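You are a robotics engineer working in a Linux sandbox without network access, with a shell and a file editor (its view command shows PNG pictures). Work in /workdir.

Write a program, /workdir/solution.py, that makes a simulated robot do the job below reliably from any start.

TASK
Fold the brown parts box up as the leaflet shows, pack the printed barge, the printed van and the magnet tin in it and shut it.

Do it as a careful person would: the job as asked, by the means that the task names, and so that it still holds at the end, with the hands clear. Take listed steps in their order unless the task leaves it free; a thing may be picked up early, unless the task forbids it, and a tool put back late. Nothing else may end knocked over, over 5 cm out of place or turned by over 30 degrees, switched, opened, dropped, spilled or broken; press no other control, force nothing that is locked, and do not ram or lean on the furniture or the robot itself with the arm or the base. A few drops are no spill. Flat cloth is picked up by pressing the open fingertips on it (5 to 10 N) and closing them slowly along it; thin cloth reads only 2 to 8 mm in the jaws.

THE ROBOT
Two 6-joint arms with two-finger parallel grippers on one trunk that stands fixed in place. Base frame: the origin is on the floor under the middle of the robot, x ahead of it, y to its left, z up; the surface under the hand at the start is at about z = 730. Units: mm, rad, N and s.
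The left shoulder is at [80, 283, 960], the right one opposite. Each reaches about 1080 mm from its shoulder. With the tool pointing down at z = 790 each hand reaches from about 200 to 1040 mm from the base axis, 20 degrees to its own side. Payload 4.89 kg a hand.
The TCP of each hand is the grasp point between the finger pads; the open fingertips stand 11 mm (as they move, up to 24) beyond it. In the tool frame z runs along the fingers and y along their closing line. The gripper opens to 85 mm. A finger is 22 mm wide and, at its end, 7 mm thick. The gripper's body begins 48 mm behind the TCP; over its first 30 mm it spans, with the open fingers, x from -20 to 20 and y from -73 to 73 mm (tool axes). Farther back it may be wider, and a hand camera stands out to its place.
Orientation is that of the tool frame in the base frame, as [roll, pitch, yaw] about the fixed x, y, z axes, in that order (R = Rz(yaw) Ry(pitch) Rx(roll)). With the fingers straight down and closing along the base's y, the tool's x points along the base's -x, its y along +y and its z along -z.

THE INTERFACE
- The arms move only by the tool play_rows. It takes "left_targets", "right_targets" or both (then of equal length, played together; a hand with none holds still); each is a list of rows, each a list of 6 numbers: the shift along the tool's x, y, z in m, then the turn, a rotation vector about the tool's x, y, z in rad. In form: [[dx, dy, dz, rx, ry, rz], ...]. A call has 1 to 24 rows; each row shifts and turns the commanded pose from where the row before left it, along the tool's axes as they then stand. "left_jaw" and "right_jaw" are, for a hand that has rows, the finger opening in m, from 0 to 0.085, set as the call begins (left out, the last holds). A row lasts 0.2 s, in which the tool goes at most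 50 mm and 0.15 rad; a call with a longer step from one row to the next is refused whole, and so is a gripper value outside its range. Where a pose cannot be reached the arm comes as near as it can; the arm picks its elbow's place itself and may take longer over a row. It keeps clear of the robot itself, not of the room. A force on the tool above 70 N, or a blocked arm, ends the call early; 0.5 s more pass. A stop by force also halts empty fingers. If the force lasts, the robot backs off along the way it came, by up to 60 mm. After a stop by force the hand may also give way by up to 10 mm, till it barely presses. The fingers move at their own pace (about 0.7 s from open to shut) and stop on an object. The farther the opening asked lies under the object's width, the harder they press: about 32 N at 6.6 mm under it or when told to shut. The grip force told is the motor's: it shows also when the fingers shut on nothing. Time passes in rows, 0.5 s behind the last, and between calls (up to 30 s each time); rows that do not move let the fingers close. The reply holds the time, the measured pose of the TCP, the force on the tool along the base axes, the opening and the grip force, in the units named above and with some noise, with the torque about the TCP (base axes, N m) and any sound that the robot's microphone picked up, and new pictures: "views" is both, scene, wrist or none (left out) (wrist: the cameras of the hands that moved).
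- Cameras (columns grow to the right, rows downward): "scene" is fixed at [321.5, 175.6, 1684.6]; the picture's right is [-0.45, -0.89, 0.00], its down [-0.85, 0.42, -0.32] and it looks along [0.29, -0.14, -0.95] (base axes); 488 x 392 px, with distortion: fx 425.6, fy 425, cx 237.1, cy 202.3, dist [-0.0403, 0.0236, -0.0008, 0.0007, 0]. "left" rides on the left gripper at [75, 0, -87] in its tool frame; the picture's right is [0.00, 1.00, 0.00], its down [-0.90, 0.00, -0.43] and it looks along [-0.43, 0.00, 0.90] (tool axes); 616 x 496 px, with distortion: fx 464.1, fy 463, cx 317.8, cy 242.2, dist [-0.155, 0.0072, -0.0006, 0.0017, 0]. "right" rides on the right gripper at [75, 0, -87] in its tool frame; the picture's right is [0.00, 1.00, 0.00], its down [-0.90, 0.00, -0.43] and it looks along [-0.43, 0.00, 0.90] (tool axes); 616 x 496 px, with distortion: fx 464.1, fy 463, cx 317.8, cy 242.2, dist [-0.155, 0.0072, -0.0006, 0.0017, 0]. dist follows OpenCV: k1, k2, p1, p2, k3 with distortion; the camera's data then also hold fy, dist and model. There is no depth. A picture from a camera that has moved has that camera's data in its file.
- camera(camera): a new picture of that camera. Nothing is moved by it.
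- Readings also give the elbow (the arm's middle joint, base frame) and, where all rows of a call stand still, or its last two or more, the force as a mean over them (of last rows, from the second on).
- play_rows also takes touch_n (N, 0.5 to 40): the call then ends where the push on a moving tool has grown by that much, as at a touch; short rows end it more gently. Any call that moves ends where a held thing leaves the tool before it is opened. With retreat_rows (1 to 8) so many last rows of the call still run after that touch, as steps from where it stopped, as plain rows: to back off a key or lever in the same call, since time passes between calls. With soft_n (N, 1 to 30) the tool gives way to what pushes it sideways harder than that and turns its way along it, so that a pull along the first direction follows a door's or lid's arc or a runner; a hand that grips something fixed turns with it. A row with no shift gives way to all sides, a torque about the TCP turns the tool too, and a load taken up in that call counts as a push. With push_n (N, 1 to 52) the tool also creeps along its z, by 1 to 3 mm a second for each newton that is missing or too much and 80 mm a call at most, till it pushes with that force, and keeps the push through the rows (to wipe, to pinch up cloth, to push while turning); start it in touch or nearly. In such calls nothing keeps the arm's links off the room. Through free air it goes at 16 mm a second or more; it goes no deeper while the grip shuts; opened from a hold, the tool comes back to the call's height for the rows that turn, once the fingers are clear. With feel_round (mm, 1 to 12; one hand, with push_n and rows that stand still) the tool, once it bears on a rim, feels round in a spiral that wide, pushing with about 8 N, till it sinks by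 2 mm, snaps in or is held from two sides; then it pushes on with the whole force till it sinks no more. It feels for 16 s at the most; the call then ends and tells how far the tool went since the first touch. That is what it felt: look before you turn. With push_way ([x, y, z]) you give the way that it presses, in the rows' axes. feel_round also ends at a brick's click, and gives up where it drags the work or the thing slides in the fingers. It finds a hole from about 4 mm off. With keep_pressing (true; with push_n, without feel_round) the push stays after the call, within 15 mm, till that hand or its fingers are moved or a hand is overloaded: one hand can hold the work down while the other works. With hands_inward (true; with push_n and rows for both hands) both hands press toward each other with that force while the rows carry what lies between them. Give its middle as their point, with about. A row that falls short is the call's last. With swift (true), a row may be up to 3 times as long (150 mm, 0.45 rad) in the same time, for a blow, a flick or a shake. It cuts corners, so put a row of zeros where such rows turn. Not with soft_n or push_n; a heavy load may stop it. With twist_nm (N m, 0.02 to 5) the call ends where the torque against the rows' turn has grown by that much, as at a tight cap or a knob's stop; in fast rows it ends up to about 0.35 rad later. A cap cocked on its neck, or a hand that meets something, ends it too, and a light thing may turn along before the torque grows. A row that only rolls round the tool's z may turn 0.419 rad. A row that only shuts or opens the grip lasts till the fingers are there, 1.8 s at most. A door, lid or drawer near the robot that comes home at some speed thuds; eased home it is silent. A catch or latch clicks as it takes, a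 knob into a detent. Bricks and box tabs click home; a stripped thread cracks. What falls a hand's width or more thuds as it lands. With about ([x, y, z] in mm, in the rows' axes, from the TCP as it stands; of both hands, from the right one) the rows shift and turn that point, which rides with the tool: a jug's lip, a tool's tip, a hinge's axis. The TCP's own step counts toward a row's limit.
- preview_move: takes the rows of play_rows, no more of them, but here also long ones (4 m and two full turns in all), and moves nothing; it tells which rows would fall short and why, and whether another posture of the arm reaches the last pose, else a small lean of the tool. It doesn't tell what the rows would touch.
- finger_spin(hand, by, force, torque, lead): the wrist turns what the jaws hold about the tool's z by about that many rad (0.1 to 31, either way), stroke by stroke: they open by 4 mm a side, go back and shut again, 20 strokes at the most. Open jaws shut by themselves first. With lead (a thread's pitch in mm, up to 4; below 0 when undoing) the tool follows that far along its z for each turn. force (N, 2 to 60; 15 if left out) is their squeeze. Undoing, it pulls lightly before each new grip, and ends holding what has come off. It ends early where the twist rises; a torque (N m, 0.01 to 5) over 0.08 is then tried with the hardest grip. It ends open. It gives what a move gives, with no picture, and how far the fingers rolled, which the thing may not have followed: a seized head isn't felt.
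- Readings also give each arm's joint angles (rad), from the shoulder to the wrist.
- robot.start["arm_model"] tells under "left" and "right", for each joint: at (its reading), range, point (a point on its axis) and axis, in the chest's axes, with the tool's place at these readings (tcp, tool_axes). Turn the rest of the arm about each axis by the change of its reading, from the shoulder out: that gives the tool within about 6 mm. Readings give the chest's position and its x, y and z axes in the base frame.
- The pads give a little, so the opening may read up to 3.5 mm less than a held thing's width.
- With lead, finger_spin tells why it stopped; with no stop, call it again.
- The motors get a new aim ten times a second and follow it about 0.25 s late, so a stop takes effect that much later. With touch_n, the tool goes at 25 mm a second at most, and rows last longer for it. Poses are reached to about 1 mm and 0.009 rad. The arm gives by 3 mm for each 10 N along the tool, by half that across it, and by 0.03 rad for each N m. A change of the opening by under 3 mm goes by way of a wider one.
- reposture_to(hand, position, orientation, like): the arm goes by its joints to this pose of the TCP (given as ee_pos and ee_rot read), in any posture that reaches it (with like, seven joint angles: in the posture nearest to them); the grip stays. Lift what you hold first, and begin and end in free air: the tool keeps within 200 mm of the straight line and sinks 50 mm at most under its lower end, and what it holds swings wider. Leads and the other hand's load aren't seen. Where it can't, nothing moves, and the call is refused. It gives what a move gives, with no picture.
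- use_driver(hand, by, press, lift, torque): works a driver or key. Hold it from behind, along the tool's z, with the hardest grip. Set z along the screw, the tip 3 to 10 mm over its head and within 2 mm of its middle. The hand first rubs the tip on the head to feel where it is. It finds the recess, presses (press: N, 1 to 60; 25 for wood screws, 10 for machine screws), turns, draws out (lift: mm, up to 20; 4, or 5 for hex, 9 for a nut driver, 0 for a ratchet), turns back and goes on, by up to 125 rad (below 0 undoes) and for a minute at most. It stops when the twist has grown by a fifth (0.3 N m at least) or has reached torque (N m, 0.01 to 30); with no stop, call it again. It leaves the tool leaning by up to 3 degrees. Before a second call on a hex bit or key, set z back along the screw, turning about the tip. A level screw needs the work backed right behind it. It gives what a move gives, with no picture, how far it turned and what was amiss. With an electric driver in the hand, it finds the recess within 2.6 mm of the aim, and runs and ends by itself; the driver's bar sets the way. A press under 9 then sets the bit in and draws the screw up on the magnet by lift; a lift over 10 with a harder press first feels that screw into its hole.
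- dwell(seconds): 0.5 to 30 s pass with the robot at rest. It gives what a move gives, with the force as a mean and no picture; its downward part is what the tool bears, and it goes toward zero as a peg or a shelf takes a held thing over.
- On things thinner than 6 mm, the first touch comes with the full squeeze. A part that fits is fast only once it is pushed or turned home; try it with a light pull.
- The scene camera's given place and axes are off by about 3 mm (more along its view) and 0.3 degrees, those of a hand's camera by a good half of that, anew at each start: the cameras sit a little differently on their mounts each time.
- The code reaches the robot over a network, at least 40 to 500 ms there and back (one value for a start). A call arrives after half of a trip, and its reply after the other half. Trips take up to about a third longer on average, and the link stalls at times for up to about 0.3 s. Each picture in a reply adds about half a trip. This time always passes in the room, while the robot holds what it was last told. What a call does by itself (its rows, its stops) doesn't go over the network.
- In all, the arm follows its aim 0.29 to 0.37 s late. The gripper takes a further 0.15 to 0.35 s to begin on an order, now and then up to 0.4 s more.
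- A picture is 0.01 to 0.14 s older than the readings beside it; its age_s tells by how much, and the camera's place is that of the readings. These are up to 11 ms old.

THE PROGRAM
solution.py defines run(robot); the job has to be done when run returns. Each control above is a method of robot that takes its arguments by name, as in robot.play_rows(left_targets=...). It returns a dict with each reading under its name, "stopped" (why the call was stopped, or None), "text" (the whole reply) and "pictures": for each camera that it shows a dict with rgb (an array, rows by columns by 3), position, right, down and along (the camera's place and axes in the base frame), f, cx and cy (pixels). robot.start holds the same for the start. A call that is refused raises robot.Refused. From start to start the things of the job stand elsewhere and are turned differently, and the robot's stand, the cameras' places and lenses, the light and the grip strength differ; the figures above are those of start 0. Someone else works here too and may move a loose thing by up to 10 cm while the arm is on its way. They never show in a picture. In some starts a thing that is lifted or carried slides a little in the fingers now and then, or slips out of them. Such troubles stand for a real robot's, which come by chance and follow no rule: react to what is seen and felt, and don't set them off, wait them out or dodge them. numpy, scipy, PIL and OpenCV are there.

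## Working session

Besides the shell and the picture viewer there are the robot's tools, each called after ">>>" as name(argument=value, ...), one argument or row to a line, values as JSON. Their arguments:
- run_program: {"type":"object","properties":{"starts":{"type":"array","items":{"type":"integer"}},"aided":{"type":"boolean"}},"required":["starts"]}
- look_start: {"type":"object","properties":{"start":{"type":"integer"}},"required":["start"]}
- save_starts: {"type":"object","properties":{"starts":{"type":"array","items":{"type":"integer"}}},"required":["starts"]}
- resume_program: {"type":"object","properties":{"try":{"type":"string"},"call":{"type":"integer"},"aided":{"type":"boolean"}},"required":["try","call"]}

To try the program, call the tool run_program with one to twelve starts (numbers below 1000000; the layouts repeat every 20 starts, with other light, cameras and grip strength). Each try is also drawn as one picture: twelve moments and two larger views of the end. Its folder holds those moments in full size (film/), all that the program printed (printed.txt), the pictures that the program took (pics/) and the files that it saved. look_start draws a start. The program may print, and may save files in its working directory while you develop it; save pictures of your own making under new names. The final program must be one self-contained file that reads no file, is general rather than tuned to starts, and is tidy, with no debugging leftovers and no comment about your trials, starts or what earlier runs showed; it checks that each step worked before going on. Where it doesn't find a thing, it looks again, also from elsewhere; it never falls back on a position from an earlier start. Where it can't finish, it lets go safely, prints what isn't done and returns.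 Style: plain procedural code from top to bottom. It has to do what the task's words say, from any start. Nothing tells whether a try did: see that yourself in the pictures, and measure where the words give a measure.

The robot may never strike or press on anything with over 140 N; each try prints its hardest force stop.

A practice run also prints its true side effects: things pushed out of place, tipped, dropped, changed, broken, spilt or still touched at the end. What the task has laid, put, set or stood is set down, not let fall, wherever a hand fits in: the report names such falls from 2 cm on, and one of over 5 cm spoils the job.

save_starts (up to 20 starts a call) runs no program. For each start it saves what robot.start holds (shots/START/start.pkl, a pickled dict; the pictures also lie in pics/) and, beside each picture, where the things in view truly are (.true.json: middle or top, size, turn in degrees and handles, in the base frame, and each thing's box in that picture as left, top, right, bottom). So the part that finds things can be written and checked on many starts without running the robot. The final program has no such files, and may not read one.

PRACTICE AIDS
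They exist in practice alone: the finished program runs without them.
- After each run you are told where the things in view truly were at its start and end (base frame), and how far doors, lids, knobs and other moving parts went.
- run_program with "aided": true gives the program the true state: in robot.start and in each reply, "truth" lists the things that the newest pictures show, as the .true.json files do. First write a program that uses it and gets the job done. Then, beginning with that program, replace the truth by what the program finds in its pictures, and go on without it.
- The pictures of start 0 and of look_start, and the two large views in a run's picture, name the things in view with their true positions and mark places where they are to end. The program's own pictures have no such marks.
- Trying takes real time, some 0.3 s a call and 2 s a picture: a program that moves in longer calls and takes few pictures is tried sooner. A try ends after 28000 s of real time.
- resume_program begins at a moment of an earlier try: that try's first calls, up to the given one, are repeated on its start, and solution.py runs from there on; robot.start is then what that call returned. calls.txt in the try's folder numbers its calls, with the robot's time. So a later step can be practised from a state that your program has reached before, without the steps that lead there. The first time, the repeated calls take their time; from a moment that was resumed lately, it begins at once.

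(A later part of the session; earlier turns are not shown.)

```bash
cd /workdir && cat src/p8*.py
```

```text
# ------------------------------------------------------------------------- handling the items

def grips(name, upright):
    """Ways to hold an item, in its own frame: the pose, the width in the jaws, and how awkward it is.

    For packing only the upright grip will do.  Leaning ones reach farther, and they roll no more
    than lets the higher finger catch the item.
    """
    (length, width, _), _, _, lengthwise = ITEMS[name]
    for turn in (0, 90, 180, 270):
        across, other_way = (length, not lengthwise) if turn % 180 else (width, lengthwise)
        if across > 60 or upright and other_way:
            continue
        most = np.degrees(7 / (across + 11))
        for lean, roll in [(0, 0)] if upright else product((0, 12, -12, 24, -24, 34, -34), (0, most, -most)):
            axes = tool_axes(heading(turn), lean) @ Rotation.from_euler('x', roll, degrees=True).as_matrix()
            height = 3 + 11 * abs(axes[2, 0]) + (across / 2 + 11) * abs(axes[2, 1])
            tip = UP * 10 + axes[:, 2] * (height - 10) / axes[2, 2]
            grip = pose(tip - axes[:, 2] * tip_depth(across), axes)
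            yield grip, across, other_way + abs(lean) / 8 + 6 * abs(roll) / most


def in_box(place):
    return bool(np.all(abs(carried(np.linalg.inv(table_frame(state.box)), level(place))[:2]) < (80, 58)))


def item_frame(place):
    return raised(table_frame(place), CARD * in_box(place))


def solid_points(without, lowest):
    """Points of the other items, and of the box from this height up."""
    card = box_points(state.folds, 8)
    points = [carried(table_frame(state.box), card[card[:, 2] > lowest])]
    points += [item_points(name, place) for name, place in state.items.items() if name != without]
    return np.concatenate(points)


def standing_things(without):
    """What a hand that grips or sets down an item must miss: all but the box's low parts."""
    return [state.scenery, cKDTree(solid_points(without, 30))]


def jaws_blocked(grip, width, points):
    """Whether any of these points lies between the jaws or under a finger."""
    x, y, z = carried(np.linalg.inv(grip), points).T
    behind_tip = tip_depth(width) - z
    reach = width / 2 + np.interp(behind_tip, [0, 6, 30, 42], [9, 13, 13, 20])
    return np.any((abs(x) < 12) & (abs(y) < reach) & (behind_tip > 0) & (behind_tip < 45))


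def plan_carry(name, origin, goal, upright):
    """The best hand and grip to take an item from one place to another, and the room that they leave."""
    obstacles, solid, options = standing_things(name), solid_points(name, 6), []
    for hand, (grip, width, awkward), turn in product(HANDS, grips(name, upright), (0, 180)):
        poses = np.array([item_frame(origin) @ grip, item_frame(goal + (0, 0, turn)) @ grip])
        room = min(clearance(hand, [end, backed(end, rise)], width + spare, obstacles).min()
                   for end, rise, spare in zip(poses, (110, 70), (8 if in_box(origin) else 20, 8)))
        room -= 30 * jaws_blocked(poses[0], width, solid)
        spin = abs(arm_joints(hand, poses).spin).sum()
        options.append((min(room, 5) - awkward - spin / 100 + HANDS[hand] * origin[1] / 300,
                        SimpleNamespace(room=room, hand=hand, grip=grip, width=width, goal=goal + (0, 0, turn))))
    return max(options, key=lambda option: option[0])[1]


def grip_room(name, place, upright=True):
    return plan_carry(name, place, place, upright).room


def roomier_place(name):
    """A place near by, with more room for the jaws, to which an item can slide without meeting anything."""
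    here, half, options = state.items[name], np.array(ITEMS[name][0][:2]) / 2, []
    solid = solid_points(name, 6)
    solid = solid[solid[:, 2] < state.table + 30]
    for distance, angle in product((12, 24, 36, 54, 84, 120), range(0, 360, 30)):
        way = np.linspace(here, here + level(distance * heading(angle)), distance // 6 + 1)
        gaps = np.array([(abs(carried(np.linalg.inv(table_frame(place)), solid)[:, :2]) - half).max(1).min()
                         for place in way])
        footing = on_map(state.room, way)
        worry = 2 * np.maximum(2 - gaps, 0).sum() + np.maximum(min(footing[0], 40) - footing, 0).sum()
        options.append((min(grip_room(name, way[-1]), 6) - distance / 12 - worry, way[-1]))
    return max(options, key=lambda option: option[0])[1]


def draw_free(name):
    """Draw an item out from where it cannot be gripped, with shut fingers that press lightly on its top."""
    here, goal, obstacles = state.items[name], roomier_place(name), standing_things(name)
    shift, options = level(goal - here), []
    for hand, turn, lean in product(HANDS, range(0, 360, 30), (0, 15, 30)):
        top = item_frame(here) @ holding(UP * ITEMS[name][0][2], heading(turn), lean)
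        room = clearance(hand, [top, backed(top, 70), shifted(top, shift)], 0, obstacles).min()
        options.append((min(room, 3) - lean / 10 - abs(arm_joints(hand, top[None]).spin[0]) / 100, hand, top))
    _, hand, top = max(options, key=lambda option: option[0])
    park(OTHER[hand])
    travel(hand, backed(top, 70), jaw=0)
    if move(hand, backed(top, -8), 3, touch_n=2):
        nudge(hand, -UP, 1)
        nudge(hand, 1.3 * shift, 3)
    retreat(hand, backed(state.aim[hand], 70))
    state.items[name] = goal
    inspect(focus=(0, 0))


def loosen(name):
    """See to it that the jaws have room round an item."""
    for _ in range(4):
        if grip_room(name, state.items[name], in_box(state.items[name])) < -12:
            draw_free(name)


def pick(name, goal):
    """Look at an item closely and grip it; return the plan for carrying it to its goal."""
    for _ in range(4):
        expected = state.items[name]
        carry = plan_carry(name, expected, goal, in_box(goal))
        if carry.room < -12:
            raise Trouble(f'the {name} cannot be gripped where it lies')
        hand, width = carry.hand, carry.width
        park(OTHER[hand])
        travel(hand, backed(item_frame(expected) @ carry.grip, 110), jaw=85)
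        if not note_items(take_picture(hand), [name], expected, 170, 1.0, 0.5):
            raise Trouble(f'the {name} is not where it was seen')
        place = state.items[name]
        place[2] = expected[2] + wrapped(place[2] - expected[2], 180)
        if near(place, expected, 15, 20):
            break
    grip = item_frame(place) @ carry.grip
    glide(hand, backed(grip, 60), 20, jaw=width + (12 if in_box(place) else 22))
    if move(hand, grip, 5, touch_n=5):
        nudge(hand, UP)
        if state.aim[hand][2, 3] > grip[2, 3] + 7:
            withdraw(hand)
            raise Trouble(f'the fingers landed on something beside the {name}')
    move(hand, state.aim[hand], rest=5, jaw=0)
    if not 10 < opening(hand) < width + 5:
        move(hand, state.aim[hand], rest=4, jaw=min(85, width + 22))
        withdraw(hand)
        raise Trouble(f'the fingers missed the {name}')
    state.load, state.carrier = name, hand
    state.packed.discard(name)
    glide(hand, raised(backed(state.aim[hand], 30), 36), 10)
    return carry


def set_down(name, carry, goal):
    """Carry the held item over to a place and lower it; let go if it touches down where it should."""
    hand, target = carry.hand, item_frame(goal) @ carry.grip
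    travel(hand, raised(target, 64))
    if opening(hand) < 10:
        raise Trouble(f'the {name} slipped out of the fingers')
    touched = move(hand, raised(target, -7), 4, touch_n=2.5)
    if not touched or state.aim[hand][2, 3] > target[2, 3] + 12:
        glide(hand, raised(target, 64), 10)
        return False
    state.load, state.items[name] = None, goal
    move(hand, state.aim[hand], rest=4, jaw=opening(hand) + 9)
    retreat(hand, raised(state.aim[hand], 80), 10)
    return True


def shift_item(name, goal):
    """Move an item to a place; if it finds no proper footing there, put it back and shun that place."""
    carry = pick(name, goal)
    if not set_down(name, carry, carry.goal):
        state.shunned.append(goal[:2])
        set_down(name, carry, state.items[name])
        raise Trouble(f'the {name} found no footing')


def free_spot(name, zone):
    """The nearest roomy and handy place for an item outside the zone that the box needs."""
    here = state.items[name]
    spots = here[:2] + np.mgrid[-600:601:15, -600:601:15].reshape(2, -1).T
    others = cKDTree([place[:2] for other, place in state.items.items() if other != name] + state.shunned)
    card = cKDTree(carried(table_frame(state.box), box_points(state.folds))[:, :2])
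    room = np.min([zone.query(spots)[0] - 25, card.query(spots)[0] - 25, others.query(spots)[0] - 45,
                   on_map(state.room, spots)], axis=0) - ITEMS[name][0][0] / 2
    cost = np.linalg.norm(spots - here[:2], axis=1) + 8 * np.maximum(30 - room, 0)
    for index in sorted(np.flatnonzero(room > 0), key=cost.__getitem__):
        place = np.array([*spots[index], here[2]])
        if grip_room(name, place) > 4:
            return place
    raise Trouble(f'there is no room to put the {name} aside')


def slide_box(place):
    """Slide the box over the table under light pressure.  It lags, so the fingers go a little farther."""
    change = place - state.box
    beyond = place + change * min(0.6, 20 / np.linalg.norm(change * (1, 1, 2.5)))
    goal = beyond if slide_holds(beyond) else place
    holds = slide_holds(goal)
    park_both()
    for hand, hold in holds.items():
        travel(hand, raised(placed(hold), 70), jaw=0)
    for hand, hold in holds.items():
        touched = move(hand, raised(placed(hold), -10), 4, touch_n=2)
        if not touched or state.aim[hand][2, 3] > placed(hold)[2, 3] + 8:
            raise Trouble('the box is not where it was seen')
    frames = np.array([table_frame(between) for between in slide_path(goal)])
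    pressed = {hand: raised(np.linalg.inv(frames[0]) @ state.aim[hand], -2.5) for hand in holds}
    play({hand: frames @ pressed[hand] for hand in holds}, 8)
    move_box(place)
    play({hand: [raised(state.aim[hand], 70)] for hand in holds}, 12)
    inspect()


def near(place, other, distance, angle):
    return np.linalg.norm(place[:2] - other[:2]) < distance and abs(wrapped(place[2] - other[2])) < angle


def make_room(names):
    """Move items aside and slide the box, as far as these steps need it."""
    for _ in range(12):
        settled = names[0] in state.plan and near(state.box, state.plan[names[0]], 7, 3)
        place = state.box if settled else best_place(names)
        state.plan = dict.fromkeys(names, state.plan[names[0]] if settled else place)
        zone = keep_out(names, place)
        hindering = [name for name, spot in state.items.items() if not in_box(spot) and in_the_way(zone, name, spot)]
        for name in hindering:
            loosen(name)
            shift_item(name, free_spot(name, zone))
        if np.any(place != state.box):
            slide_box(place)
        elif hindering:
            inspect()
        else:
            return
    raise Trouble('the box does not stay where it is put')


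# ------------------------------------------------------------------------------------- folding

def begin(name, focus, push=25):
    """Pin the box for a step, and let the working hand see exactly where it lies."""
    roles, expected = cast(name, state.box), state.box
    if roles.room < -6:
        raise Trouble('there is no room to work')
    park(roles.worker)
    pin(roles.holder, placed(roles.hold), push)
    out = bearing(STEPS[name].out)
    views = [placed(pose(level(focus + further * heading(out), height), tool_axes(heading(out + turn))))
             for turns in ((0, 30, -30, 60, -60), (90, -90))
             for height, further, turn in product((230, 170, 120), (0, 35, 70, -35), turns)]
    for _ in range(3):
        if see_box(look_from(roles.worker, views)):
            break
        views = [view for view in views if np.linalg.norm(apart(state.aim[roles.worker], view)[0]) > 50]
    else:
        raise Trouble('the box is not to be seen')
    if not near(state.box, expected, 12, 6):
        raise Trouble('the box is not where it was seen')
    return roles


def end(roles):
    withdraw(roles.worker, 70)
    unpin()
    retreat(roles.holder, backed(state.aim[roles.holder], 70))


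def push_and_lift(hand, edge, out, length, top, push):
    """From the table, press a panel's edge toward its crease and swing it up by friction."""
    outward = box_way(level(out))
    felt = 0
    for _ in range(4):
        move(hand, edge, 2, rest=3)
        felt = force(hand, level(out))
        if felt > push - 2:
            break
        edge = shifted(edge, -outward * min(3, (push - felt) / 2.5))
    else:
        return False
    radius = length + 1 - felt / 2.5
    path = []
    for angle in (2, 4, 7, *range(10, top + 1, 5)):
        reach, rise = radius * heading(angle) - (0.5 + np.radians(angle)) * heading(angle + 90)
        path.append(shifted(edge, outward * (reach - radius) + UP * (rise + 1)))
    move(hand, path, rest=2)
    return True


def touch_table(hand):
    """Lower shut fingers to the table, and return the height of their TCP there."""
    if move(hand, raised(state.aim[hand], state.table + 20 - state.aim[hand][2, 3]), 1, touch_n=2):
        return state.aim[hand][2, 3]
    raise Trouble('the fingers found no table')


def lift_edge(hand, crease, out, length, top=60, push=12):
    """Raise a flat panel by its edge, so that it stays standing off the table.

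    That has worked if the edge still bears on the fingers at the top, or if they pass under it.
    """
    beside = placed(fingers(crease, out, (length + 6, 7)))
    travel(hand, raised(beside, 60), jaw=0)
    for attempt in range(3):
        glide(hand, beside, 15)
        edge, table = placed(fingers(crease, out, (length - 2, 0))), touch_table(hand)
        edge[2, 3] = table - 1 - 0.4 * attempt
        nudge(hand, UP * (edge[2, 3] - table))
        if push_and_lift(hand, edge, out, length, top, push + 2 * attempt):
            lifted = np.hypot(force(hand, level(out)), force(hand, UP)) > 1.8
        else:
            lifted = measured(hand)[2, 3] < table + 0.8
        nudge(hand, box_way(level(out) * 6 + UP * 6), 2)
        nudge(hand, box_way(level(out) * (length / 2 + 8)), 10)
        if lifted:
            return
    raise Trouble('the edge would not come up')


def fold_over(hand, path, seconds):
    """Fold a panel well past square and hold it there, so that it springs back to about square."""
    path = placed(path)
    glide(hand, raised(path[0], 20))
    move(hand, path, 6, rest=3)
    wait(seconds)
    move(hand, path[:5:-1], 10)
    withdraw(hand)


def fold_side(label):
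    """Fold a side up unless it stands.  On its way past square its ears meet the card and bend outward."""
    name, side = f'{label} side', SIDES[label]
    crease, out = (81.5 * side, 0), (side, 0)
    if state.folds.get(name, 0) < 70:
        roles = begin(name, (90 * side, 40))
        lift_edge(roles.worker, crease, out, WALL)
        fold_over(roles.worker, sweep_path(crease, out, WALL, 160), 8)
        state.folds.update({name: 91, f'{label} front ear': -30, f'{label} back ear': -30})
        end(roles)
        confirm([name], (0, 10))


def fold_ears(label):
    """Fold both ears of a side in; that pushes the side back, so set it upright again."""
    name, side = f'{label} side', SIDES[label]
    ears = [f'{label} front ear', f'{label} back ear']
    fold_side(label)
    roles = begin(name, (90 * side, 40))
    hand = roles.worker
    for ear, way in zip(ears, (-1, 1)):
        path = placed(ear_path(side, way))
        travel(hand, raised(path[0], 55))
        move(hand, path, 15, rest=3)
        move(hand, path[:14:-1], 15)
        withdraw(hand, 55)
        state.folds[ear] = 89
    path = placed(sweep_path((81.5 * side, 0), (side, 0), WALL, 100)[5:])
    travel(hand, raised(path[0], 10))
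    move(hand, path, 5, touch_n=6)
    move(hand, path[3], 10)
    state.folds[name] = 91
    end(roles)
    confirm([name, *ears], (0, 10))


def box_felt(hand, expected):
    """Set the box's place right lengthwise, by where the fingers that bear on its front have come to lie."""
    forward = box_way(level(FRONT))
    move_box(state.box + forward * (apart(placed(expected), measured(hand))[0] @ forward))


def roll_front(hand):
    """Fold the flat front over the ears, push its inner wall hard against them, and drag that down.

    The fingers end standing on the floor, where they keep the inner wall from springing back.
    """
    lift_edge(hand, (0, -111), FRONT, 45, top=70)
    path = placed(inner_wall_path())
    travel(hand, raised(path[0], 20))
    state.folds.update(SPRUNG_FRONT)
    move(hand, path[:-6], 7)
    move(hand, path[-6:], 4)
    reach = -19
    while True:
        move(hand, placed(at_inner_wall((reach, 11))), 3, rest=3)
        push = force(hand, level(BACK))
        if push > 29:
            break
        reach += min(6, (40 - push) / 4)
        if reach > 28 or reach > 0 and push < 3:
            raise Trouble('the inner wall does not bear on the fingers')
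    move(hand, placed(np.array([at_inner_wall((reach, -6)), at_inner_wall((reach - 6, -6))])), 2, rest=3)


def gather_front(hand, way):
    """Close the jaws on a front that is creased and half up: one finger raises it, the other folds it in."""
    wide = [placed(astride_tab(way, (reach, 20), 45, 80)) for reach in (46, 16, -14)]
    travel(hand, backed(wide[0], 50), jaw=80)
    move(hand, wide[:2], 6)
    if move(hand, wide[2], 2, touch_n=6):
        box_felt(hand, astride_tab(way, (0, 20), 45, 80))
    for point, lean, width in GATHER_FRONT:
        move(hand, placed(astride_tab(way, point, lean, width)), 5, rest=2, jaw=width)
        if opening(hand) > width + 8:
            raise Trouble('the inner wall jams')
    move(hand, placed(astride_tab(way)), rest=8, jaw=0)


def leave_inner_wall(hand):
    """Ease the fingers off the floor and away from the inner wall, so that its tabs pass over their slots."""
    here = measured(hand)
    move(hand, [raised(here, 2), shifted(here, box_way((0, 4, 3)))], 1, rest=2)
    nudge(hand, box_way((0, 10, 4)), 3)
    withdraw(hand, 70)


def press_wall_top(hand, way):
    """Press on the top of the front wall, with the first hold that has room and a free way to it."""
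    options = []
    for hold, room in zip(placed(wall_top_holds(way)), wall_top_room(hand, way, table_frame(state.box))):
        margin = best_route(hand, approach(hold)).margin if room > -15 else room
        options.append((min(room - 3, margin + 3, 0), hold))
        if options[-1][0] == 0:
            break
    pin(hand, max(options, key=lambda option: option[0])[1], 45)
    wait(2)


def pinch_tabs(hand):
    """Pinch the inner wall against the front wall, lightly and hard by turns, till both tabs click home."""
    for width in (14, 0, 15, 10.5) * 4:
        if state.clicks < 2:
            move(hand, state.aim[hand], rest=6, jaw=width)
    move(hand, state.aim[hand], rest=4, jaw=opening(hand) + 14)


def fold_front():
    """Fold the front wall up and its inner wall over, and press on their top till the tabs are home."""
    standing = state.folds.get('front wall', 0)
    if standing > 82:
        state.folds.update(LOCKED_FRONT)
        return
    creased = standing > 35
    if creased:
        make_room(['half-raised front'])
    roles = begin('half-raised front' if creased else 'front', (0, -100), 45)
    hand, way, state.clicks = roles.worker, roles.way, 0
    if creased:
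        gather_front(hand, way)
    else:
        roll_front(hand)
    state.folds.update(LOCKED_FRONT)
    unpin()
    withdraw(roles.holder, 50)
    box_felt(hand, astride_tab(way) if creased else at_inner_wall((-8, 2)))
    press_wall_top(roles.holder, way)
    if not creased:
        leave_inner_wall(hand)
        if state.clicks < 2:
            travel(hand, raised(placed(astride_tab(way)), 70), jaw=36)
            if move(hand, placed(astride_tab(way)), 5, touch_n=8):
                raise Trouble('the jaws do not go over the front wall')
    if opening(hand) > 4:
        pinch_tabs(hand)
    end(roles)
    confirm(['front wall'], (0, 10), slack=7 if state.clicks < 2 else 22)


def fold_wing(label):
    """Fold a wing in while the lid still lies on the table, which backs it."""
    name, side = f'{label} wing', SIDES[label]
    crease, out = (77 * side, 176), (side, 0)
    roles = begin(name, (90 * side, 120))
    lift_edge(roles.worker, crease, out, 37.5)
    fold_over(roles.worker, sweep_path(crease, out, 37.5, 170, depth=9), 2)
    state.folds[name] = 96
    end(roles)
    confirm([name], (0, 110))


def lift_flap():
    """Start the flap's crease.  It has to stay springy, for it holds the shut lid by its pressure."""
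    roles = begin('flap', (0, 190))
    lift_edge(roles.worker, (0, 219.6), BACK, 37.4, top=65)
    state.folds['flap'] = 30
    end(roles)
    inspect(focus=(0, 110))


def raise_back_wall():
    """Fold the flap up, lift the lid by its root, and fold the back wall up against the ears."""
    roles = begin('lid', (0, 150))
    hand = roles.worker
    if state.folds.get('back wall', 0) + state.folds.get('lid', 0) < 15:
        path = placed(sweep_path((0, 219.6), BACK, 37.4, 84, lean=0))
        travel(hand, raised(path[0], 50))
        glide(hand, raised(path[0], 5), 10)
        move(hand, path, 5, rest=2)
        state.folds['flap'] = 51
        move(hand, placed(at_back((162, 8), 0)), 4, rest=2)
        edge = placed(at_back((158.6, 0), 0))
        edge[2, 3] = touch_table(hand) + 0.5
        if not push_and_lift(hand, edge, BACK, LID, 60, 8):
            raise Trouble('the lid would not come up')
        nudge(hand, box_way((0, 75, 0)), 10)
        state.folds['lid'] = 28
    path = placed(RAISE_BACK_WALL)
    travel(hand, backed(path[0], 30))
    state.folds.update({'back wall': 47, 'lid': 27})
    move(hand, path, 7, rest=2)
    wait(4)
    move(hand, placed(LEAVE_BACK_WALL), 10)
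    retreat(hand, backed(state.aim[hand], 70))
    unpin()
    withdraw(roles.holder, 60)
    confirm(['back wall'], (0, 0))


# ------------------------------------------------------------------------ packing and shutting

def clear_of_the_walls(name, place):
    """Whether an item lies in the box and leaves room for the wings and the flap to come down."""
    points = carried(np.linalg.inv(table_frame(state.box)), item_points(name, place))
    return abs(points[:, 0]).max() < 74 and -48 < points[:, 1].min() and points[:, 1].max() < 60


def place_in_box(name):
    """An item's own place in the box, or the roomiest other one if something lies there."""
    _, middle, angle, _ = ITEMS[name]
    others = [item_points(other, place)[:, :2] for other, place in state.items.items() if other != name]
    others = cKDTree(np.concatenate(others))
    options = []
    for *middle, angle in [(*middle, angle), *product(range(-55, 56, 5), range(-30, 36, 5), (0, 90))]:
        place = np.array([*box_point(middle)[:2], state.box[2] + angle])
        gap = others.query(item_points(name, place)[:, :2])[0].min()
        if gap > 6 and clear_of_the_walls(name, place):
            if not options and middle == list(ITEMS[name][1]):
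                return place
            options.append((min(gap, grip_room(name, place) + 14), place))
    if not options:
        raise Trouble(f'there is no room for the {name} in the box')
    return max(options, key=lambda option: option[0])[1]


def pack(*names):
    """Put these items in their places in the box, and see that they lie there."""
    for name in names:
        if name not in state.packed:
            loosen(name)
            if not in_box(state.items[name]) and grip_room(name, state.items[name]) < 0:
                shift_item(name, free_spot(name, keep_out(['lid'], state.box)))
            shift_item(name, place_in_box(name))
            state.packed.add(name)
    seen = note_items(inspect(focus=(0, 0)), names, state.box, 150, 1.0, 0.5)
    state.packed = {name for name in seen if clear_of_the_walls(name, state.items[name])}
    astray = [name for name in names if name not in state.packed]
    if astray:
        raise Trouble(f'the {astray[0]} is not in its place')


def shut_lid():
    """Bring the lid over, tuck its flap in behind the front wall, and press it home."""
    roles = begin('lid', (0, 20))
    back, front = roles.worker, roles.holder
    path = placed(BRING_LID)
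    travel(back, backed(path[0], 60))
    glide(back, path[0], 10)
    move(back, path, 5, rest=2)
    state.folds.update({'back wall': 88, 'lid': 60})
    unpin()
    glide(front, backed(state.aim[front], 25), 10)
    glide(front, placed(TUCK_FLAP[0]), 10)
    move(front, placed(TUCK_FLAP), 4, rest=2)
    move(back, placed(LOWER_LID), 4, rest=2)
    glide(front, placed(LEAVE_FLAP), 10)
    move(back, placed(PRESS_LID), 4, rest=2)
    wait(3)
    state.folds.update({'back wall': 90, 'lid': 91, 'flap': 88})
    nudge(back, UP * 15, 4)
    withdraw(back)
    if not lid_is_down():
        raise Trouble('the lid did not stay shut')
```

```bash
cd /workdir && cat src/p1*.py src/p2*.py src/p9*.py
```

```text
"""Fold the parts box, pack the barge, the van and the tin in it, and shut it.

Lengths are in mm, forces in N and angles in degrees.  A pose is a 4 x 4 matrix.  The box
frame lies on the table under the middle of the box's floor, x to its right, y toward its lid.
"""
from contextlib import suppress
from itertools import product
from types import SimpleNamespace

import cv2
import numpy as np
from scipy.spatial import cKDTree
from scipy.spatial.transform import Rotation

HANDS = {'left': 1, 'right': -1}
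OTHER = {'left': 'right', 'right': 'left'}
SIDES = {'right': 1, 'left': -1}
UP = np.array([0.0, 0.0, 1.0])
FRONT, BACK = (0, -1), (0, 1)
CARD = 3.0
TRIES = 5
MAP_MIDDLE, MAP_HALF = (600, -100), 800
CELL = 0.4  # map cells to the mm

# Each item: its length, width and height, then its middle and the heading of its length in the
# box, and whether the jaws close along its length.
ITEMS = {
    'van': ((48, 24, 19), (27, -16), 0, False),
    'barge': ((86, 31, 18), (-40, 4), 90, False),
    'tin': ((54, 40, 17), (27, 26), 0, True),
}


def both_halves(points):
    """An outline that is symmetric in x, from its right half."""
    return points + [(-x, y) for x, y in points[::-1]]


# Each panel of the flat blank: its parent, a point of its crease, the way out from it, its outline.
PANELS = {
    'floor': (None, None, None, both_halves([(81.5, -61.5), (81.5, 61.5)])),
    'front wall': ('floor', (0, -61.5), FRONT, both_halves([(83, -106.5), (83, -61.5)])),
    'wall top': ('front wall', (0, -106.5), FRONT, both_halves([(78.5, -113.2), (78.5, -106.5)])),
    'inner wall': ('wall top', (0, -113.2), FRONT, both_halves(
        [(27, -156), (27, -159), (62, -159), (62, -156), (76, -156), (76, -113.2)])),
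    'back wall': ('floor', (0, 61.5), BACK, both_halves([(83, 61.5), (83, 106.5)])),
    'lid': ('back wall', (0, 106.5), BACK, both_halves([(77, 106.5), (77, 219.6)])),
    'flap': ('lid', (0, 219.6), BACK, both_halves([(72, 219.6), (72, 240), (60, 257)])),
}
for _name, _sign in SIDES.items():
    for _panel, _parent, (_x, _y), (_dx, _dy), _outline in (
        ('side', 'floor', (81.5, 0), (1, 0), [(81.5, -58.5), (126.5, -58.5), (126.5, 58.5), (81.5, 58.5)]),
        ('front ear', _name + ' side', (104, -58.5), FRONT,
         [(84.5, -58.5), (84.5, -116), (115, -116), (124.5, -96), (124.5, -58.5)]),
        ('back ear', _name + ' side', (104, 58.5), BACK,
         [(84.5, 58.5), (84.5, 110.5), (115, 110.5), (124.5, 91), (124.5, 58.5)]),
        ('wing', 'lid', (77, 176), (1, 0),
         [(77, 113), (93, 119), (102, 131), (114.5, 153), (114.5, 199), (77, 213)]),
    ):
        PANELS[f'{_name} {_panel}'] = (
            _parent, (_sign * _x, _y), (_sign * _dx, _dy), [(_sign * x, y) for x, y in _outline])

LOCKED_FRONT = {'front wall': 89, 'wall top': 86, 'inner wall': 93}
SPRUNG_FRONT = {'front wall': 50, 'wall top': 45, 'inner wall': 55}

state = SimpleNamespace()


class Trouble(Exception):
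    """A step could not be done."""


# ------------------------------------------------------------------------------------ geometry

def unit(vector):
    vector = np.asarray(vector, float)
    return vector / np.linalg.norm(vector, axis=-1, keepdims=True)


def heading(angle):
    return np.array([np.cos(np.radians(angle)), np.sin(np.radians(angle))])


def bearing(vector):
    return np.degrees(np.arctan2(vector[1], vector[0]))


def wrapped(angle, period=360):
    return (angle + period / 2) % period - period / 2


def level(xy, z=0.0):
    return np.array([xy[0], xy[1], z], float)


def pose(position, axes):
    matrix = np.eye(4)
    matrix[:3, :3], matrix[:3, 3] = axes, position
    return matrix


def shifted(poses, offset):
    return pose(offset, np.eye(3)) @ poses


def raised(poses, height):
    return shifted(poses, UP * height)


def backed(poses, distance):
    return poses @ pose(-UP * distance, np.eye(3))


def carried(frame, points):
    return np.asarray(points, float) @ frame[:3, :3].T + frame[:3, 3]


def table_frame(place):
    """The frame on the table at a place (x, y, heading)."""
    cos, sin = heading(place[2])
    return pose(level(place, state.table), [[cos, -sin, 0], [sin, cos, 0], [0, 0, 1]])


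def tool_axes(out, lean=0.0):
    """Fingers down, the camera toward `out`, and the wrist leaning that way."""
    out = unit(level(out))
    cos, sin = heading(lean)
    x, z = out * cos - UP * sin, -out * sin - UP * cos
    return np.column_stack([x, np.cross(z, x), z])


def tip_depth(opening):
    """How far the fingertips stand beyond the TCP."""
    return np.sqrt(57.15 ** 2 - (opening / 2 - 4.9) ** 2) - 32.05


def box_faces(folds):
    """Both faces of every panel in the box frame, for the given crease angles."""
    frames, faces = {}, {}
    for name, (parent, crease, out, outline) in PANELS.items():
        frames[name] = frames.get(parent, np.eye(4))
        if folds.get(name):
            turn = cv2.Rodrigues(np.array([out[1], -out[0], 0]) * np.radians(folds[name]))[0]
            pivot = level(crease, CARD / 2)
            frames[name] = frames[name] @ pose(pivot - turn @ pivot, turn)
        corners = [(x, y, z) for z in (0, CARD) for x, y in outline]
        faces[name] = carried(frames[name], corners).reshape(2, -1, 3)
    return faces


# ----------------------------------------------------------------------------------- arm model

FINGER_SPHERES = slice(5, 13)


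def arm_joints(hand, poses):
    """The arm's joint points for each tool pose, and how many mm it is from the end of its reach."""
    side = HANDS[hand]
    base = np.array([60.0, 420.0 * side, 960.0])
    along = poses[:, :3, 2]
    wrist = poses[:, :3, 3] - 242 * along
    offset = wrist - base
    radius = np.hypot(offset[:, 0], offset[:, 1])
    pan = np.arctan2(offset[:, 1], offset[:, 0]) + side * np.arcsin(np.minimum(134 / radius, 1))
    ahead = np.column_stack([np.cos(pan), np.sin(pan), 0 * pan])
    inward = side * np.cross(ahead, UP)
    link = side * unit(np.cross(inward, along))
    bend = wrist - 100 * link
    forward, upward = ((bend - base) * ahead).sum(1), bend[:, 2] - base[2]
    span = np.hypot(forward, upward)
    rise = np.arctan2(upward, forward) + np.arccos(
        np.clip((425 ** 2 + span ** 2 - 392 ** 2) / (850 * span), -1, 1))
    elbow = base + 425 * (ahead * np.cos(rise)[:, None] + UP * np.sin(rise)[:, None])
    spin = np.degrees(np.arctan2((link * poses[:, :3, 1]).sum(1), -(link * poses[:, :3, 0]).sum(1)))
    spare = np.min([800 - span, span - 140, radius - 190, 4 * (172 - abs(spin))], axis=0)
    return SimpleNamespace(base=base, inward=inward, elbow=elbow, bend=bend, wrist=wrist, link=link,
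                           spin=spin, spare=spare)


def arm_spheres(hand, poses, opening=0.0):
    """Spheres that cover the gripper closely and the arm's links with some room to spare."""
    finger = opening / 2
    gripper = [(0, 0, -60, 34), (0, 0, -100, 40), (0, 0, -140, 42), (78, 0, -94, 28), (-38, 0, -99, 24)]
    for side in (1, -1):
        gripper += [(0, side * (finger + 3), tip_depth(opening) - 11, 12), (0, side * (finger + 5), -8, 14),
                    (0, side * (14 + 0.9 * finger), -28, 19), (0, side * (42 + finger / 5), -58, 22)]
    gripper = np.array(gripper, float)
    centres = [np.einsum('nij,kj->nki', poses[:, :3, :3], gripper[:, :3]) + poses[:, None, :3, 3]]
    radii = [gripper[:, 3]]
    arm = arm_joints(hand, poses)
    along, inward = poses[:, :3, 2], arm.inward
    for start, end, count, radius in (
        (arm.wrist + 55 * along, arm.wrist - 20 * along, 3, 52),
        (arm.wrist - 50 * arm.link, arm.bend - 10 * arm.link, 2, 52),
        (arm.bend - 45 * inward, arm.bend - 145 * inward, 3, 52),
        (arm.bend - 127 * inward, arm.elbow + 7 * inward, 8, 52),
        (arm.elbow + 20 * inward, arm.elbow + 150 * inward, 3, 70),
        (arm.elbow + 138 * inward, arm.base + 138 * inward, 6, 68),
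    ):
        centres.append(np.linspace(start, end, count, axis=1))
        radii.append(np.full(count, radius))
    return np.concatenate(centres, 1), np.concatenate(radii), arm.spare


def clearance(hand, poses, opening=0.0, obstacles=(), other=None):
    """For each pose, the arm's least distance from its limits, the obstacles and the other arm."""
    centres, radii, least = arm_spheres(hand, np.reshape(poses, (-1, 4, 4)), opening)
    beyond_bar = np.maximum(centres[..., [0, 2]] - [160, 800], 0)
    least = np.minimum(least, (np.linalg.norm(beyond_bar, axis=-1) - radii).min(1))
    for tree in obstacles:
        least = np.minimum(least, (tree.query(centres, distance_upper_bound=130)[0] - radii).min(1) - 4)
    if other is not None:
        gaps = np.linalg.norm(centres[:, :, None] - other[0][0], axis=-1) - radii[:, None] - other[1]
        least = np.minimum(least, gaps.min((1, 2)))
    return least


def measured(hand):
    turn = Rotation.from_euler('xyz', state.reading[hand + '_ee_rot'])
    return pose(state.reading[hand + '_ee_pos'], turn.as_matrix())


def spheres_now(hand):
    return arm_spheres(hand, measured(hand)[None], np.clip(state.reading[hand + '_opening'], 0, 85))


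# ------------------------------------------------------------------------------------- the job

def start(robot):
    state.robot, state.reading = robot, robot.start
    state.aim = {hand: measured(hand) for hand in HANDS}
    state.zero = {hand: np.zeros(3) for hand in HANDS}
    state.mounts = {name: np.zeros(3) for name in ('scene', *HANDS)}
    state.table, state.box, state.clicks = 730.0, None, 0
    state.folds, state.items, state.colours, state.plan = {}, {}, {}, {}
    state.packed, state.unsure, state.shunned = set(), [], []
    state.load = state.carrier = state.pinning = None
    state.scenery = cKDTree(np.zeros((1, 3)))
    size = int(2 * MAP_HALF * CELL)
    state.bare, state.covered, state.leaflets, state.mat = np.zeros((4, size, size), bool)


def let_go(hand):
    """Set down what a hand holds, and take it off the work."""
    if state.load and hand == state.carrier:
        state.load = None
        if opening(hand) > 10:
            move(hand, raised(state.aim[hand], state.table + 18 - state.aim[hand][2, 3]), 4, touch_n=2.5)
    if hand == state.pinning:
        unpin()
    if state.aim[hand][2, 3] < state.table + 170:
        if opening(hand) > 4:
            move(hand, state.aim[hand], rest=4, jaw=min(85, opening(hand) + 14))
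        retreat(hand, backed(state.aim[hand], 90), 10)


def look_again():
    """Find the box, the angles of the unsure creases and the loose items afresh."""
    if state.items:
        park_both()
        scene, folds = take_picture('scene'), state.folds
        see_box(scene)
        state.folds = folds
        inspect()
        locate_items([name for name in ITEMS if name not in state.packed], scene)


def persevere(steps, creases, action, *arguments):
    """Make room for these steps and do the action; after trouble, look again and try anew."""
    state.unsure = []
    for attempt in range(1, TRIES + 1):
        try:
            if attempt > 1:
                look_again()
            if steps:
                make_room(steps)
            return action(*arguments)
        except Trouble as trouble:
            print(f'{action.__name__}: {trouble}')
            state.unsure = creases
            for hand in sorted(HANDS, key=lambda hand: hand == state.pinning):
                with suppress(Trouble):
                    let_go(hand)
            if attempt == TRIES:
                raise


def find_everything():
    locate_items(list(ITEMS), survey())


def jobs():
    """The job's parts in order: words, the steps to make room for, the creases at stake, the action."""
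    tray, lid = ['right side', 'left side', 'front'], ['right wing', 'left wing', 'flap', 'lid']
    right, left = ([f'{label} {part}' for part in ('side', 'front ear', 'back ear')] for label in SIDES)
    return [
        ('find the box and the items', [], [], find_everything),
        ('fold the right side', tray, right[:1], fold_side, 'right'),
        ('fold the left side', tray, left[:1], fold_side, 'left'),
        ('fold the right ears', tray, right, fold_ears, 'right'),
        ('fold the left ears', tray[1:], left, fold_ears, 'left'),
        ('fold and lock the front wall', tray[2:], list(LOCKED_FRONT), fold_front),
        ('fold the right wing', lid, ['right wing'], fold_wing, 'right'),
        ('fold the left wing', lid[1:], ['left wing'], fold_wing, 'left'),
        ('crease the flap', lid[2:], [], lift_flap),
        ('raise the back wall', lid[3:], ['back wall', 'lid'], raise_back_wall),
        *[(f'pack the {name}', [], [], pack, *list(ITEMS)[:count]) for count, name in enumerate(ITEMS, 1)],
        ('shut the lid', lid[3:], ['back wall', 'lid', 'flap'], shut_lid),
        ('take the hands away', [], [], park_both),
    ]


def run(robot):
    start(robot)
    left = jobs()
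    try:
        while left:
            persevere(*left[0][1:])
            left.pop(0)
    except Trouble:
        print('Not done: ' + ', '.join(job[0] for job in left))
    else:
        print('The box is folded, packed and shut.')
```

```bash
cd /workdir && cat src/p7*.py
```

```text
# -------------------------------------------------------------------------------------- motion

def apart(first, second):
    """The shift and the turn (a rotation vector in the first pose's axes) between two poses."""
    return second[:3, 3] - first[:3, 3], Rotation.from_matrix(first[:3, :3].T @ second[:3, :3]).as_rotvec()


def split_rows(paths, stride):
    """Cut the hands' paths into rows of equal number, with the pose that each row ends at."""
    rows, reached = {hand: [] for hand in paths}, {hand: [state.aim[hand]] for hand in paths}
    for targets in zip(*paths.values()):
        gaps = {hand: apart(reached[hand][-1], target) for hand, target in zip(paths, targets)}
        count = 1 + int(max(max(np.linalg.norm(shift) / stride, np.linalg.norm(turn) / 0.13)
                            for shift, turn in gaps.values()) - 1e-6)
        for hand, (shift, turn) in gaps.items():
            for _ in range(count):
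                position, axes = reached[hand][-1][:3, 3], reached[hand][-1][:3, :3]
                rows[hand].append(np.r_[axes.T @ shift / count / 1000, turn / count].tolist())
                axes = axes @ Rotation.from_rotvec(turn / count).as_matrix()
                reached[hand].append(pose(position + shift / count, axes))
    return rows, reached


def take_note(reply):
    """Keep a reply's readings, and count the clicks that were heard."""
    state.reading = reply
    state.clicks += sum(line.count('click') for line in reply['text'].splitlines() if 'heard' in line)


def play(paths, stride=40, jaw=None, **options):
    """Move the hands through their poses, `stride` mm a row; true if an asked-for touch ended it."""
    rows, reached = split_rows(paths, stride)
    count = len(next(iter(rows.values())))
    for first in range(0, count, 24):
        arguments = {hand + '_targets': rows[hand][first:first + 24] for hand in paths}
        if jaw is not None:
            arguments.update({hand + '_jaw': jaw / 1000 for hand in paths})
        try:
            take_note(state.robot.play_rows(**arguments, **options))
        except state.robot.Refused as refusal:
            raise Trouble(str(refusal))
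        stopped = state.reading['stopped']
        for hand in paths:
            state.aim[hand] = measured(hand) if stopped else reached[hand][min(first + 24, count)]
        if stopped and 'left the tool' in stopped:
            if state.load:
                raise Trouble(f'the {state.load} slipped out of the fingers')
            return play({hand: path[-1:] for hand, path in paths.items()}, stride, jaw, **options)
        if stopped and 'touch_n' not in options:
            raise Trouble(stopped)
        if stopped:
            return True
    return False


def move(hand, poses, stride=40, rest=0, **options):
    """Move one hand through poses and keep it at the last for `rest` rows."""
    poses = list(np.reshape(poses, (-1, 4, 4)))
    return play({hand: poses + poses[-1:] * rest}, stride, **options)


def nudge(hand, offset, stride=40, **options):
    return move(hand, shifted(state.aim[hand], offset), stride, **options)


def retreat(hand, poses, stride=15, **options):
    """A move that ends in free air, where the arm's small offset and the force's zero are taken anew."""
    move(hand, poses, stride, rest=3, **options)
    state.aim[hand], state.zero[hand] = measured(hand), np.array(state.reading[hand + '_force'])


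def glide(hand, poses, stride=40, **options):
    """A move through free air that has to arrive."""
    retreat(hand, poses, stride, **options)
    if np.linalg.norm(apart(state.aim[hand], np.reshape(poses, (-1, 4, 4))[-1])[0]) > 20:
        raise Trouble(f'the {hand} arm fell short')


def wait(seconds):
    take_note(state.robot.dwell(seconds=seconds))


def box_way(direction):
    """A direction of the box frame in the base frame."""
    return table_frame(state.box)[:3, :3] @ direction


def force(hand, direction):
    """The force on a hand along a direction of the box frame."""
    return (state.reading[hand + '_force'] - state.zero[hand]) @ box_way(direction)


def opening(hand):
    return state.reading[hand + '_opening']


def placed(poses):
    """Poses of the box frame in the base frame."""
    return table_frame(state.box) @ poses


def blend(hand, start, end):
    """Poses from one to the other, with the wrist spinning the way that keeps it inside its range."""
    spins = arm_joints(hand, np.array([start, end])).spin
    tilt = np.degrees(np.linalg.norm(end[:3, 2] - start[:3, 2]))
    count = 2 + int(max(np.linalg.norm(end[:3, 3] - start[:3, 3]) / 35, (abs(spins[1] - spins[0]) + tilt) / 6))
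    poses = np.linspace(start, end, count)
    along = poses[:, :3, 2] = unit(poses[:, :3, 2])
    link = arm_joints(hand, poses).link
    cos, sin = heading(np.linspace(*spins, count))[:, :, None]
    poses[:, :3, 0] = -link * cos - np.cross(along, link) * sin
    poses[:, :3, 1] = np.cross(along, poses[:, :3, 0])
    return poses[1:]


def things(without=None):
    """Point clouds of all that a hand must keep clear of."""
    points = [item_points(name, place) for name, place in state.items.items() if name != without]
    if state.box is not None:
        points.append(carried(table_frame(state.box), box_points(state.folds)))
    return [state.scenery] + ([cKDTree(np.concatenate(points))] if points else [])


def routes(hand, start, end):
    """Waypoints worth trying between two poses, the plainest first."""
    def above(point, height):
        return raised(point, max(0, state.table + height - point[2, 3]))

    yield [start, end]
    if state.load:
        for angle in (-90, -45, -135, 0, 180):
            via = pose(level(state.box[:2] + 170 * heading(state.box[2] + angle), start[2, 3]), end[:3, :3])
            if on_map(state.room, via[:3, 3]) > 10:
                yield [start, via, end]
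    for height in (130, 220, 310):
        yield [start, above(start, height), above(end, height), end]
    yield [start, backed(start, 60), backed(end, 80), end]
    for height, (x, y) in product((220, 310), ((0, 130), (-130, 130), (-130, 0), (-130, 260), (0, 260), (130, 130))):
        aside = (x, y * HANDS[hand], 0)
        first, last = above(start, height), above(end, height)
        yield [start, first, shifted(first, aside), shifted(last, aside), last, end]
        yield [start, shifted(first, aside), shifted(last, aside), backed(end, 80), end]


def best_route(hand, target, jaw=None):
    """Poses that take a hand to a target, and by how much they keep clear of all things."""
    start, obstacles, other = state.aim[hand], things(state.load), spheres_now(OTHER[hand])
    width = np.clip(max(opening(hand), jaw or 0), 0, 85)
    options = []
    for route in routes(hand, start, target):
        legs = [blend(hand, a, b) for a, b in zip(route, route[1:]) if not np.allclose(a, b)]
        path = np.concatenate([start[None], *legs, target[None]])
        room = clearance(hand, path, width, obstacles, other)
        steps = np.arange(len(path))
        wanted = np.minimum(room[0] + steps, room[-1] + steps[::-1]) - 2
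        margin = (room - np.minimum(wanted, 25 if state.load else 12)).min()
        options.append(SimpleNamespace(path=path[1:], margin=margin))
        if margin >= 0:
            break
    return max(options, key=lambda option: option.margin)


def travel(hand, target, jaw=None):
    """Take a hand to a pose through free air."""
    route = best_route(hand, target, jaw)
    if route.margin < -12:
        raise Trouble(f'the {hand} hand has no free way')
    glide(hand, route.path, jaw=jaw)


def park(hand):
    """Take a hand out of the way, to its own side."""
    for x, y in ((310, 480), (230, 660), (110, 780)):
        spot = np.array([x, y * HANDS[hand]])
        if state.box is None or np.linalg.norm(spot - state.box[:2]) > 430:
            break
    target = pose(level(spot, state.table + 320), tool_axes((60, 420 * HANDS[hand]) - spot))
    if np.linalg.norm(apart(state.aim[hand], target)[0]) > 20:
        travel(hand, target)


def park_both():
    for hand in HANDS:
        park(hand)


def withdraw(hand, height=70):
    """Lift a hand straight off the work."""
    retreat(hand, raised(state.aim[hand], height))


def pin(hand, hold, push=25):
    """Press the box down with shut fingers, from a pose just over it, and keep pressing."""
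    travel(hand, approach(hold), jaw=0)
    if move(hand, hold, 10, touch_n=5):
        raise Trouble('the box is not where it was seen')
    state.pinning = hand
    move(hand, state.aim[hand], rest=2, push_n=push, push_way=(-hold[2, :3]).tolist(), keep_pressing=True)
    if not 2 < hold[2, 3] - measured(hand)[2, 3] < 22:
        raise Trouble('the box is not where it was seen')


def unpin():
    """Lift the hand that pins the box.  Its aim has crept well under where it stands."""
    hand, state.pinning = state.pinning, None
    if hand:
        state.aim[hand][:3, 3] = measured(hand)[:3, 3]
        retreat(hand, raised(state.aim[hand], state.reading[hand + '_force'][2] / 2 + 12), 40)


# ------------------------------------------------------------------------------------- looking

def take_picture(name):
    picture = dict(state.robot.camera(camera=name)['pictures'][name], name=name)
    picture['position'] = picture['position'] + state.mounts[name] @ camera_axes(picture)
    picture['arms'] = []
    for hand in HANDS:
        centres, radii, _ = spheres_now(hand)
        in_view = FINGER_SPHERES if hand == name and opening(hand) > 60 else slice(None)
        picture['arms'] += zip(centres[0, in_view], radii[in_view] + 3)
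    return picture


def look_from(hand, poses, jaw=0):
    """Take a hand's picture from the first of these poses that it can take."""
    room = clearance(hand, np.array(poses), jaw, things(), spheres_now(OTHER[hand]))
    if room.max() < 0:
        raise Trouble(f'the {hand} hand cannot look there')
    travel(hand, poses[np.argmax(np.minimum(room, 10))], jaw)
    return take_picture(hand)


def overhead(hand, spot, height):
    """Poses with the camera looking straight down on a spot or short of it, the handiest first."""
    found = []
    for short in (0, 70, 140):
        above = level(spot[:2] + short * unit((60, 420 * HANDS[hand]) - spot[:2]), state.table + height)
        poses = np.array([pose(above - axes @ (75, 0, -87), axes)
                          for axes in (tool_axes(heading(angle), -25) for angle in range(0, 360, 30))])
        found += list(poses[np.argsort(abs(arm_joints(hand, poses).spin))])
    return found


def look_down(hand, spot, height):
    park(OTHER[hand])
    return look_from(hand, overhead(hand, np.array(spot, float), height), 85)


def nearer_hand(spot):
    return 'left' if spot[1] > 0 else 'right'


def box_point(point):
    return carried(table_frame(state.box), level(point))


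def move_box(place):
    """Note a new place of the box, and with it of all that is packed."""
    for name in state.packed:
        shift = table_frame(place) @ np.linalg.inv(table_frame(state.box))
        x, y, _ = carried(shift, level(state.items[name]))
        state.items[name] = np.array([x, y, state.items[name][2] + place[2] - state.box[2]])
    state.box = place


def see_box(picture, loose=()):
    """Find the box in a picture, near where it was or else anywhere; true if it was found."""
    loose = loose or state.unsure
    sure, fair = (0.55, 0.45) if picture['name'] == 'scene' else (0.8, 0.6)
    fits = [] if state.box is None else [fit_box(picture, state.box, state.folds, loose)]
    if not fits or fits[0].agreement < sure:
        middle, half = (MAP_MIDDLE, 550) if state.box is None else (state.box, 200)
        fits += [fit_box(picture, place, state.folds, loose) for place in search_box(picture, middle, half)
                 if not state.folds or abs(wrapped(place[2] - state.box[2])) < 90]
    best = max(fits, key=lambda fit: fit.agreement)
    if best.agreement < fair:
        return False
    move_box(best.place)
    state.folds, state.colours[picture['name']] = best.folds, best.colour
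    return True


def inspect(loose=(), focus=(0, 40)):
    """Look at the box from above, with the other hand out of the way, and return the picture."""
    hand = nearer_hand(state.box)
    for hand, height in ((hand, 380), (OTHER[hand], 460)):
        picture = look_down(hand, box_point(focus), height)
        if see_box(picture, loose):
            note_items(picture, list(state.items), state.box, 330, 0.6)
            return picture
    raise Trouble('the box is not to be seen')


def confirm(creases, focus=(0, 40), slack=15):
    """See that these creases have stayed as they were folded."""
    folded = {name: state.folds[name] for name in creases}
    inspect(creases, focus)
    for name, angle in folded.items():
        if state.folds[name] < angle - slack:
            raise Trouble(f'the {name} did not stay folded')
    state.folds.update(folded)


def lid_is_down():
    """Look at the box aslant, from where a lid that stood ajar would show against the bare table."""
    hand = nearer_hand(state.box)
    park(OTHER[hand])
    views = []
    for angle in sorted((0, 180, 30, 150, 60, 120, 90),
                        key=lambda angle: -min(on_map(state.room, box_point((0, -50) - 150 * heading(angle))), 45)):
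        axes = tool_axes(heading(angle), 20)
        views.append(pose(level(230 * heading(angle), 260) - axes @ (75, 0, -87), axes))
    picture = look_from(hand, placed(np.array(views)), 85)
    if not see_box(picture):
        return False
    view = top_view(picture, state.box, 270, 1.0)
    shut, ajar = (silhouette(view, state.box, {**state.folds, 'lid': angle}) for angle in (90, 80))
    return card_evidence(view, state.colours[hand])[ajar & ~grown(shut, 4)].mean() < 0


def set_camera_right(picture, shift):
    """Correct a camera's place by this shift, in this picture and in all later ones."""
    state.mounts[picture['name']] = state.mounts[picture['name']] + camera_axes(picture) @ shift
    picture['position'] = picture['position'] + shift


def true_to_size(picture):
    """Correct a camera's place along its view, so that the flat blank shows at its true size."""
    shifts = np.arange(-14, 15, 2)[:, None] * camera_axes(picture)[2]
    fits = np.array([fit_box(dict(picture, position=picture['position'] + shift), state.box, {}).agreement
                     for shift in shifts])
    if fits.max() > 0.7:
        set_camera_right(picture, np.average(shifts, 0, np.maximum(fits - fits.max() + 0.1, 0)))
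    return picture


def calibrate():
    """Set the hands' cameras right by views of the blank from opposite sides; return the views."""
    hand = nearer_hand(state.box)
    for _ in range(3):
        pictures = [true_to_size(look_down(hand, box_point((0, 49)), 460))]
        across = state.aim[hand][:3, 0]
        poses = sorted(overhead(hand, box_point((0, 49)), 460), key=lambda view: round(view[:3, 0] @ across))
        pictures.append(true_to_size(look_from(hand, poses, 85)))
        pictures.append(true_to_size(look_down(OTHER[hand], box_point((0, 49)), 460)))
        places = [state.box[:2] for picture in pictures if see_box(picture)]
        if len(places) == 3 and np.ptp(places, axis=0).max() < 14:
            first, second = (camera_axes(picture)[:2, :2].T for picture in pictures[:2])
            true_place = places[0] + first @ np.linalg.lstsq(first - second, places[1] - places[0], None)[0]
            set_camera_right(pictures[1], level(true_place - places[1]))
            set_camera_right(pictures[2], level(true_place - places[2]))
            state.box[:2] = true_place
            return pictures[1:]
    raise Trouble('the views of the box do not agree')


def survey():
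    """Find the blank, set the cameras right by it, and map the table."""
    for hand in HANDS:
        glide(hand, raised(state.aim[hand], max(0, state.table + 320 - state.aim[hand][2, 3])), jaw=0)
        park(hand)
    spots = [(550, 0), (500, -300), (500, 300), (350, -150), (700, -150)]
    found = see_box(take_picture('scene'))
    while spots and not found:
        spot = spots.pop(0)
        found = see_box(look_down(nearer_hand(spot), spot, 520))
    if not found:
        raise Trouble('the box is not to be seen')
    pictures = calibrate()
    park_both()
    scene = take_picture('scene')
    place = state.box
    if see_box(scene) and np.linalg.norm(place[:2] - state.box[:2]) < 25:
        set_camera_right(scene, level(place - state.box))
        state.box = place
    for picture in pictures + [scene] * ('scene' in state.colours):
        add_to_map(picture)
    finish_map()
    return scene


def note_items(picture, names, middle, half, scale, least=0.62):
    """Note those of these items that the picture shows, and return their names."""
    found = find_items(picture, names, middle, half, scale, least) if picture['name'] in state.colours else {}
    state.items.update(found)
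    return set(found)


def locate_items(names, scene=None):
    """Find these items on the table: with the scene camera, or else with the hands' cameras."""
    if scene is None:
        park_both()
        scene = take_picture('scene')
    missing = set(names) - note_items(scene, names, state.box, 620, 0.5)
    spots = [state.box[:2] + 270 * heading(angle) for angle in range(0, 360, 45)] + [state.box[:2]]
    spots.sort(key=lambda spot: -on_map(state.room, spot))
    for spot in [state.items[name][:2] for name in missing if name in state.items] + spots:
        if missing and on_map(distance_from(state.support), spot) < 40 * CELL:
            picture = look_down(nearer_hand(spot), spot, 460)
            add_to_map(picture)
            finish_map()
            missing -= note_items(picture, missing, spot, 400, 0.7, 0.5)
    if missing:
        raise Trouble(f'the {" and the ".join(missing)} cannot be found')
    for name in names:
        spot = np.int32((state.items[name][:2] - MAP_MIDDLE + MAP_HALF) * CELL)
        state.bare |= cv2.circle(np.zeros(state.bare.shape, np.uint8), spot, int(45 * CELL), 1, -1) > 0
    finish_map()
```

```bash
cd /workdir && cat tmp/t8.py; cat dev/drop.sh; cat tmp/mock.sh; cat tmp/build.sh; cat tmp/sub.py
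```

```text
exec(open('/workdir/tmp/off.py').read())
load('044_start34','j7')
def B(x,y,a): return np.array([*box_point((x,y))[:2],state.box[2]+a])
def I(p): return carried(np.linalg.inv(table_frame(state.box)),level(p))[:2]
for n in ITEMS: state.items[n]=B(*ITEMS[n][1],ITEMS[n][2])
print({n:round(grip_room(n,state.items[n]),1) for n in ITEMS})
load('044_start34','j7'); state.items['van']=B(27,-16,0)
for p in ((-57,0,78),(-63,0,90),(-50,0,90),(0,40,0),(-20,-35,0),(-100,0,90),(0,-82,0),(-50,20,45),(0,80,0)):
    state.items['barge']=B(*p); t=time.time(); g=roomier_place('barge'); print(p,round(grip_room('barge',B(*p),in_box(B(*p)))),'->',I(g),round(grip_room('barge',g)),'%.1fs'%(time.time()-t))
cd /workdir; python3 - "$1" "${2:-13}" <<'F'
import sys; open('dev/drop.py','w').write(open('dev/drop_t.py').read().replace('__D__',sys.argv[1]).replace('__L__',sys.argv[2]))
F
sh tmp/build.sh dev/drop.py
cd /workdir; (OMP_NUM_THREADS=1 python3 tmp/mock.py "${1:-range(0,20,2)}" > tmp/m0.txt 2>&1 & OMP_NUM_THREADS=1 python3 tmp/mock.py "${2:-range(1,20,2)}" > tmp/m1.txt 2>&1; wait); cat tmp/m0.txt tmp/m1.txt | grep -v "^{" | sort -n | cut -c1-420
cd /workdir; cat src/p[0-9]*.py src/dev.py $1 > solution.py; python3 -m py_compile solution.py && python3 -m pyflakes solution.py 2>/dev/null | head
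def sub(f,a,b,n=1):
    f='/workdir/src/'+f if '/' not in f else f
    import glob; f=glob.glob(f+'*')[0]
    s=open(f).read(); assert s.count(a)>=1,(f,a); assert n==0 or s.count(a)==n,(f,a,s.count(a)); open(f,'w').write(s.replace(a,b))
def swap(f,name,text):
    """replace top-level def"""
    import glob,re; f=glob.glob('/workdir/src/'+f+'*')[0]; s=open(f).read()
    i=s.index('def '+name+'('); m=re.search(r'\n\n\n(?=\S)',s[i:]); j=i+m.start() if m else len(s.rstrip('\n'))
    open(f,'w').write(s[:i]+text.strip('\n')+s[j:])
```

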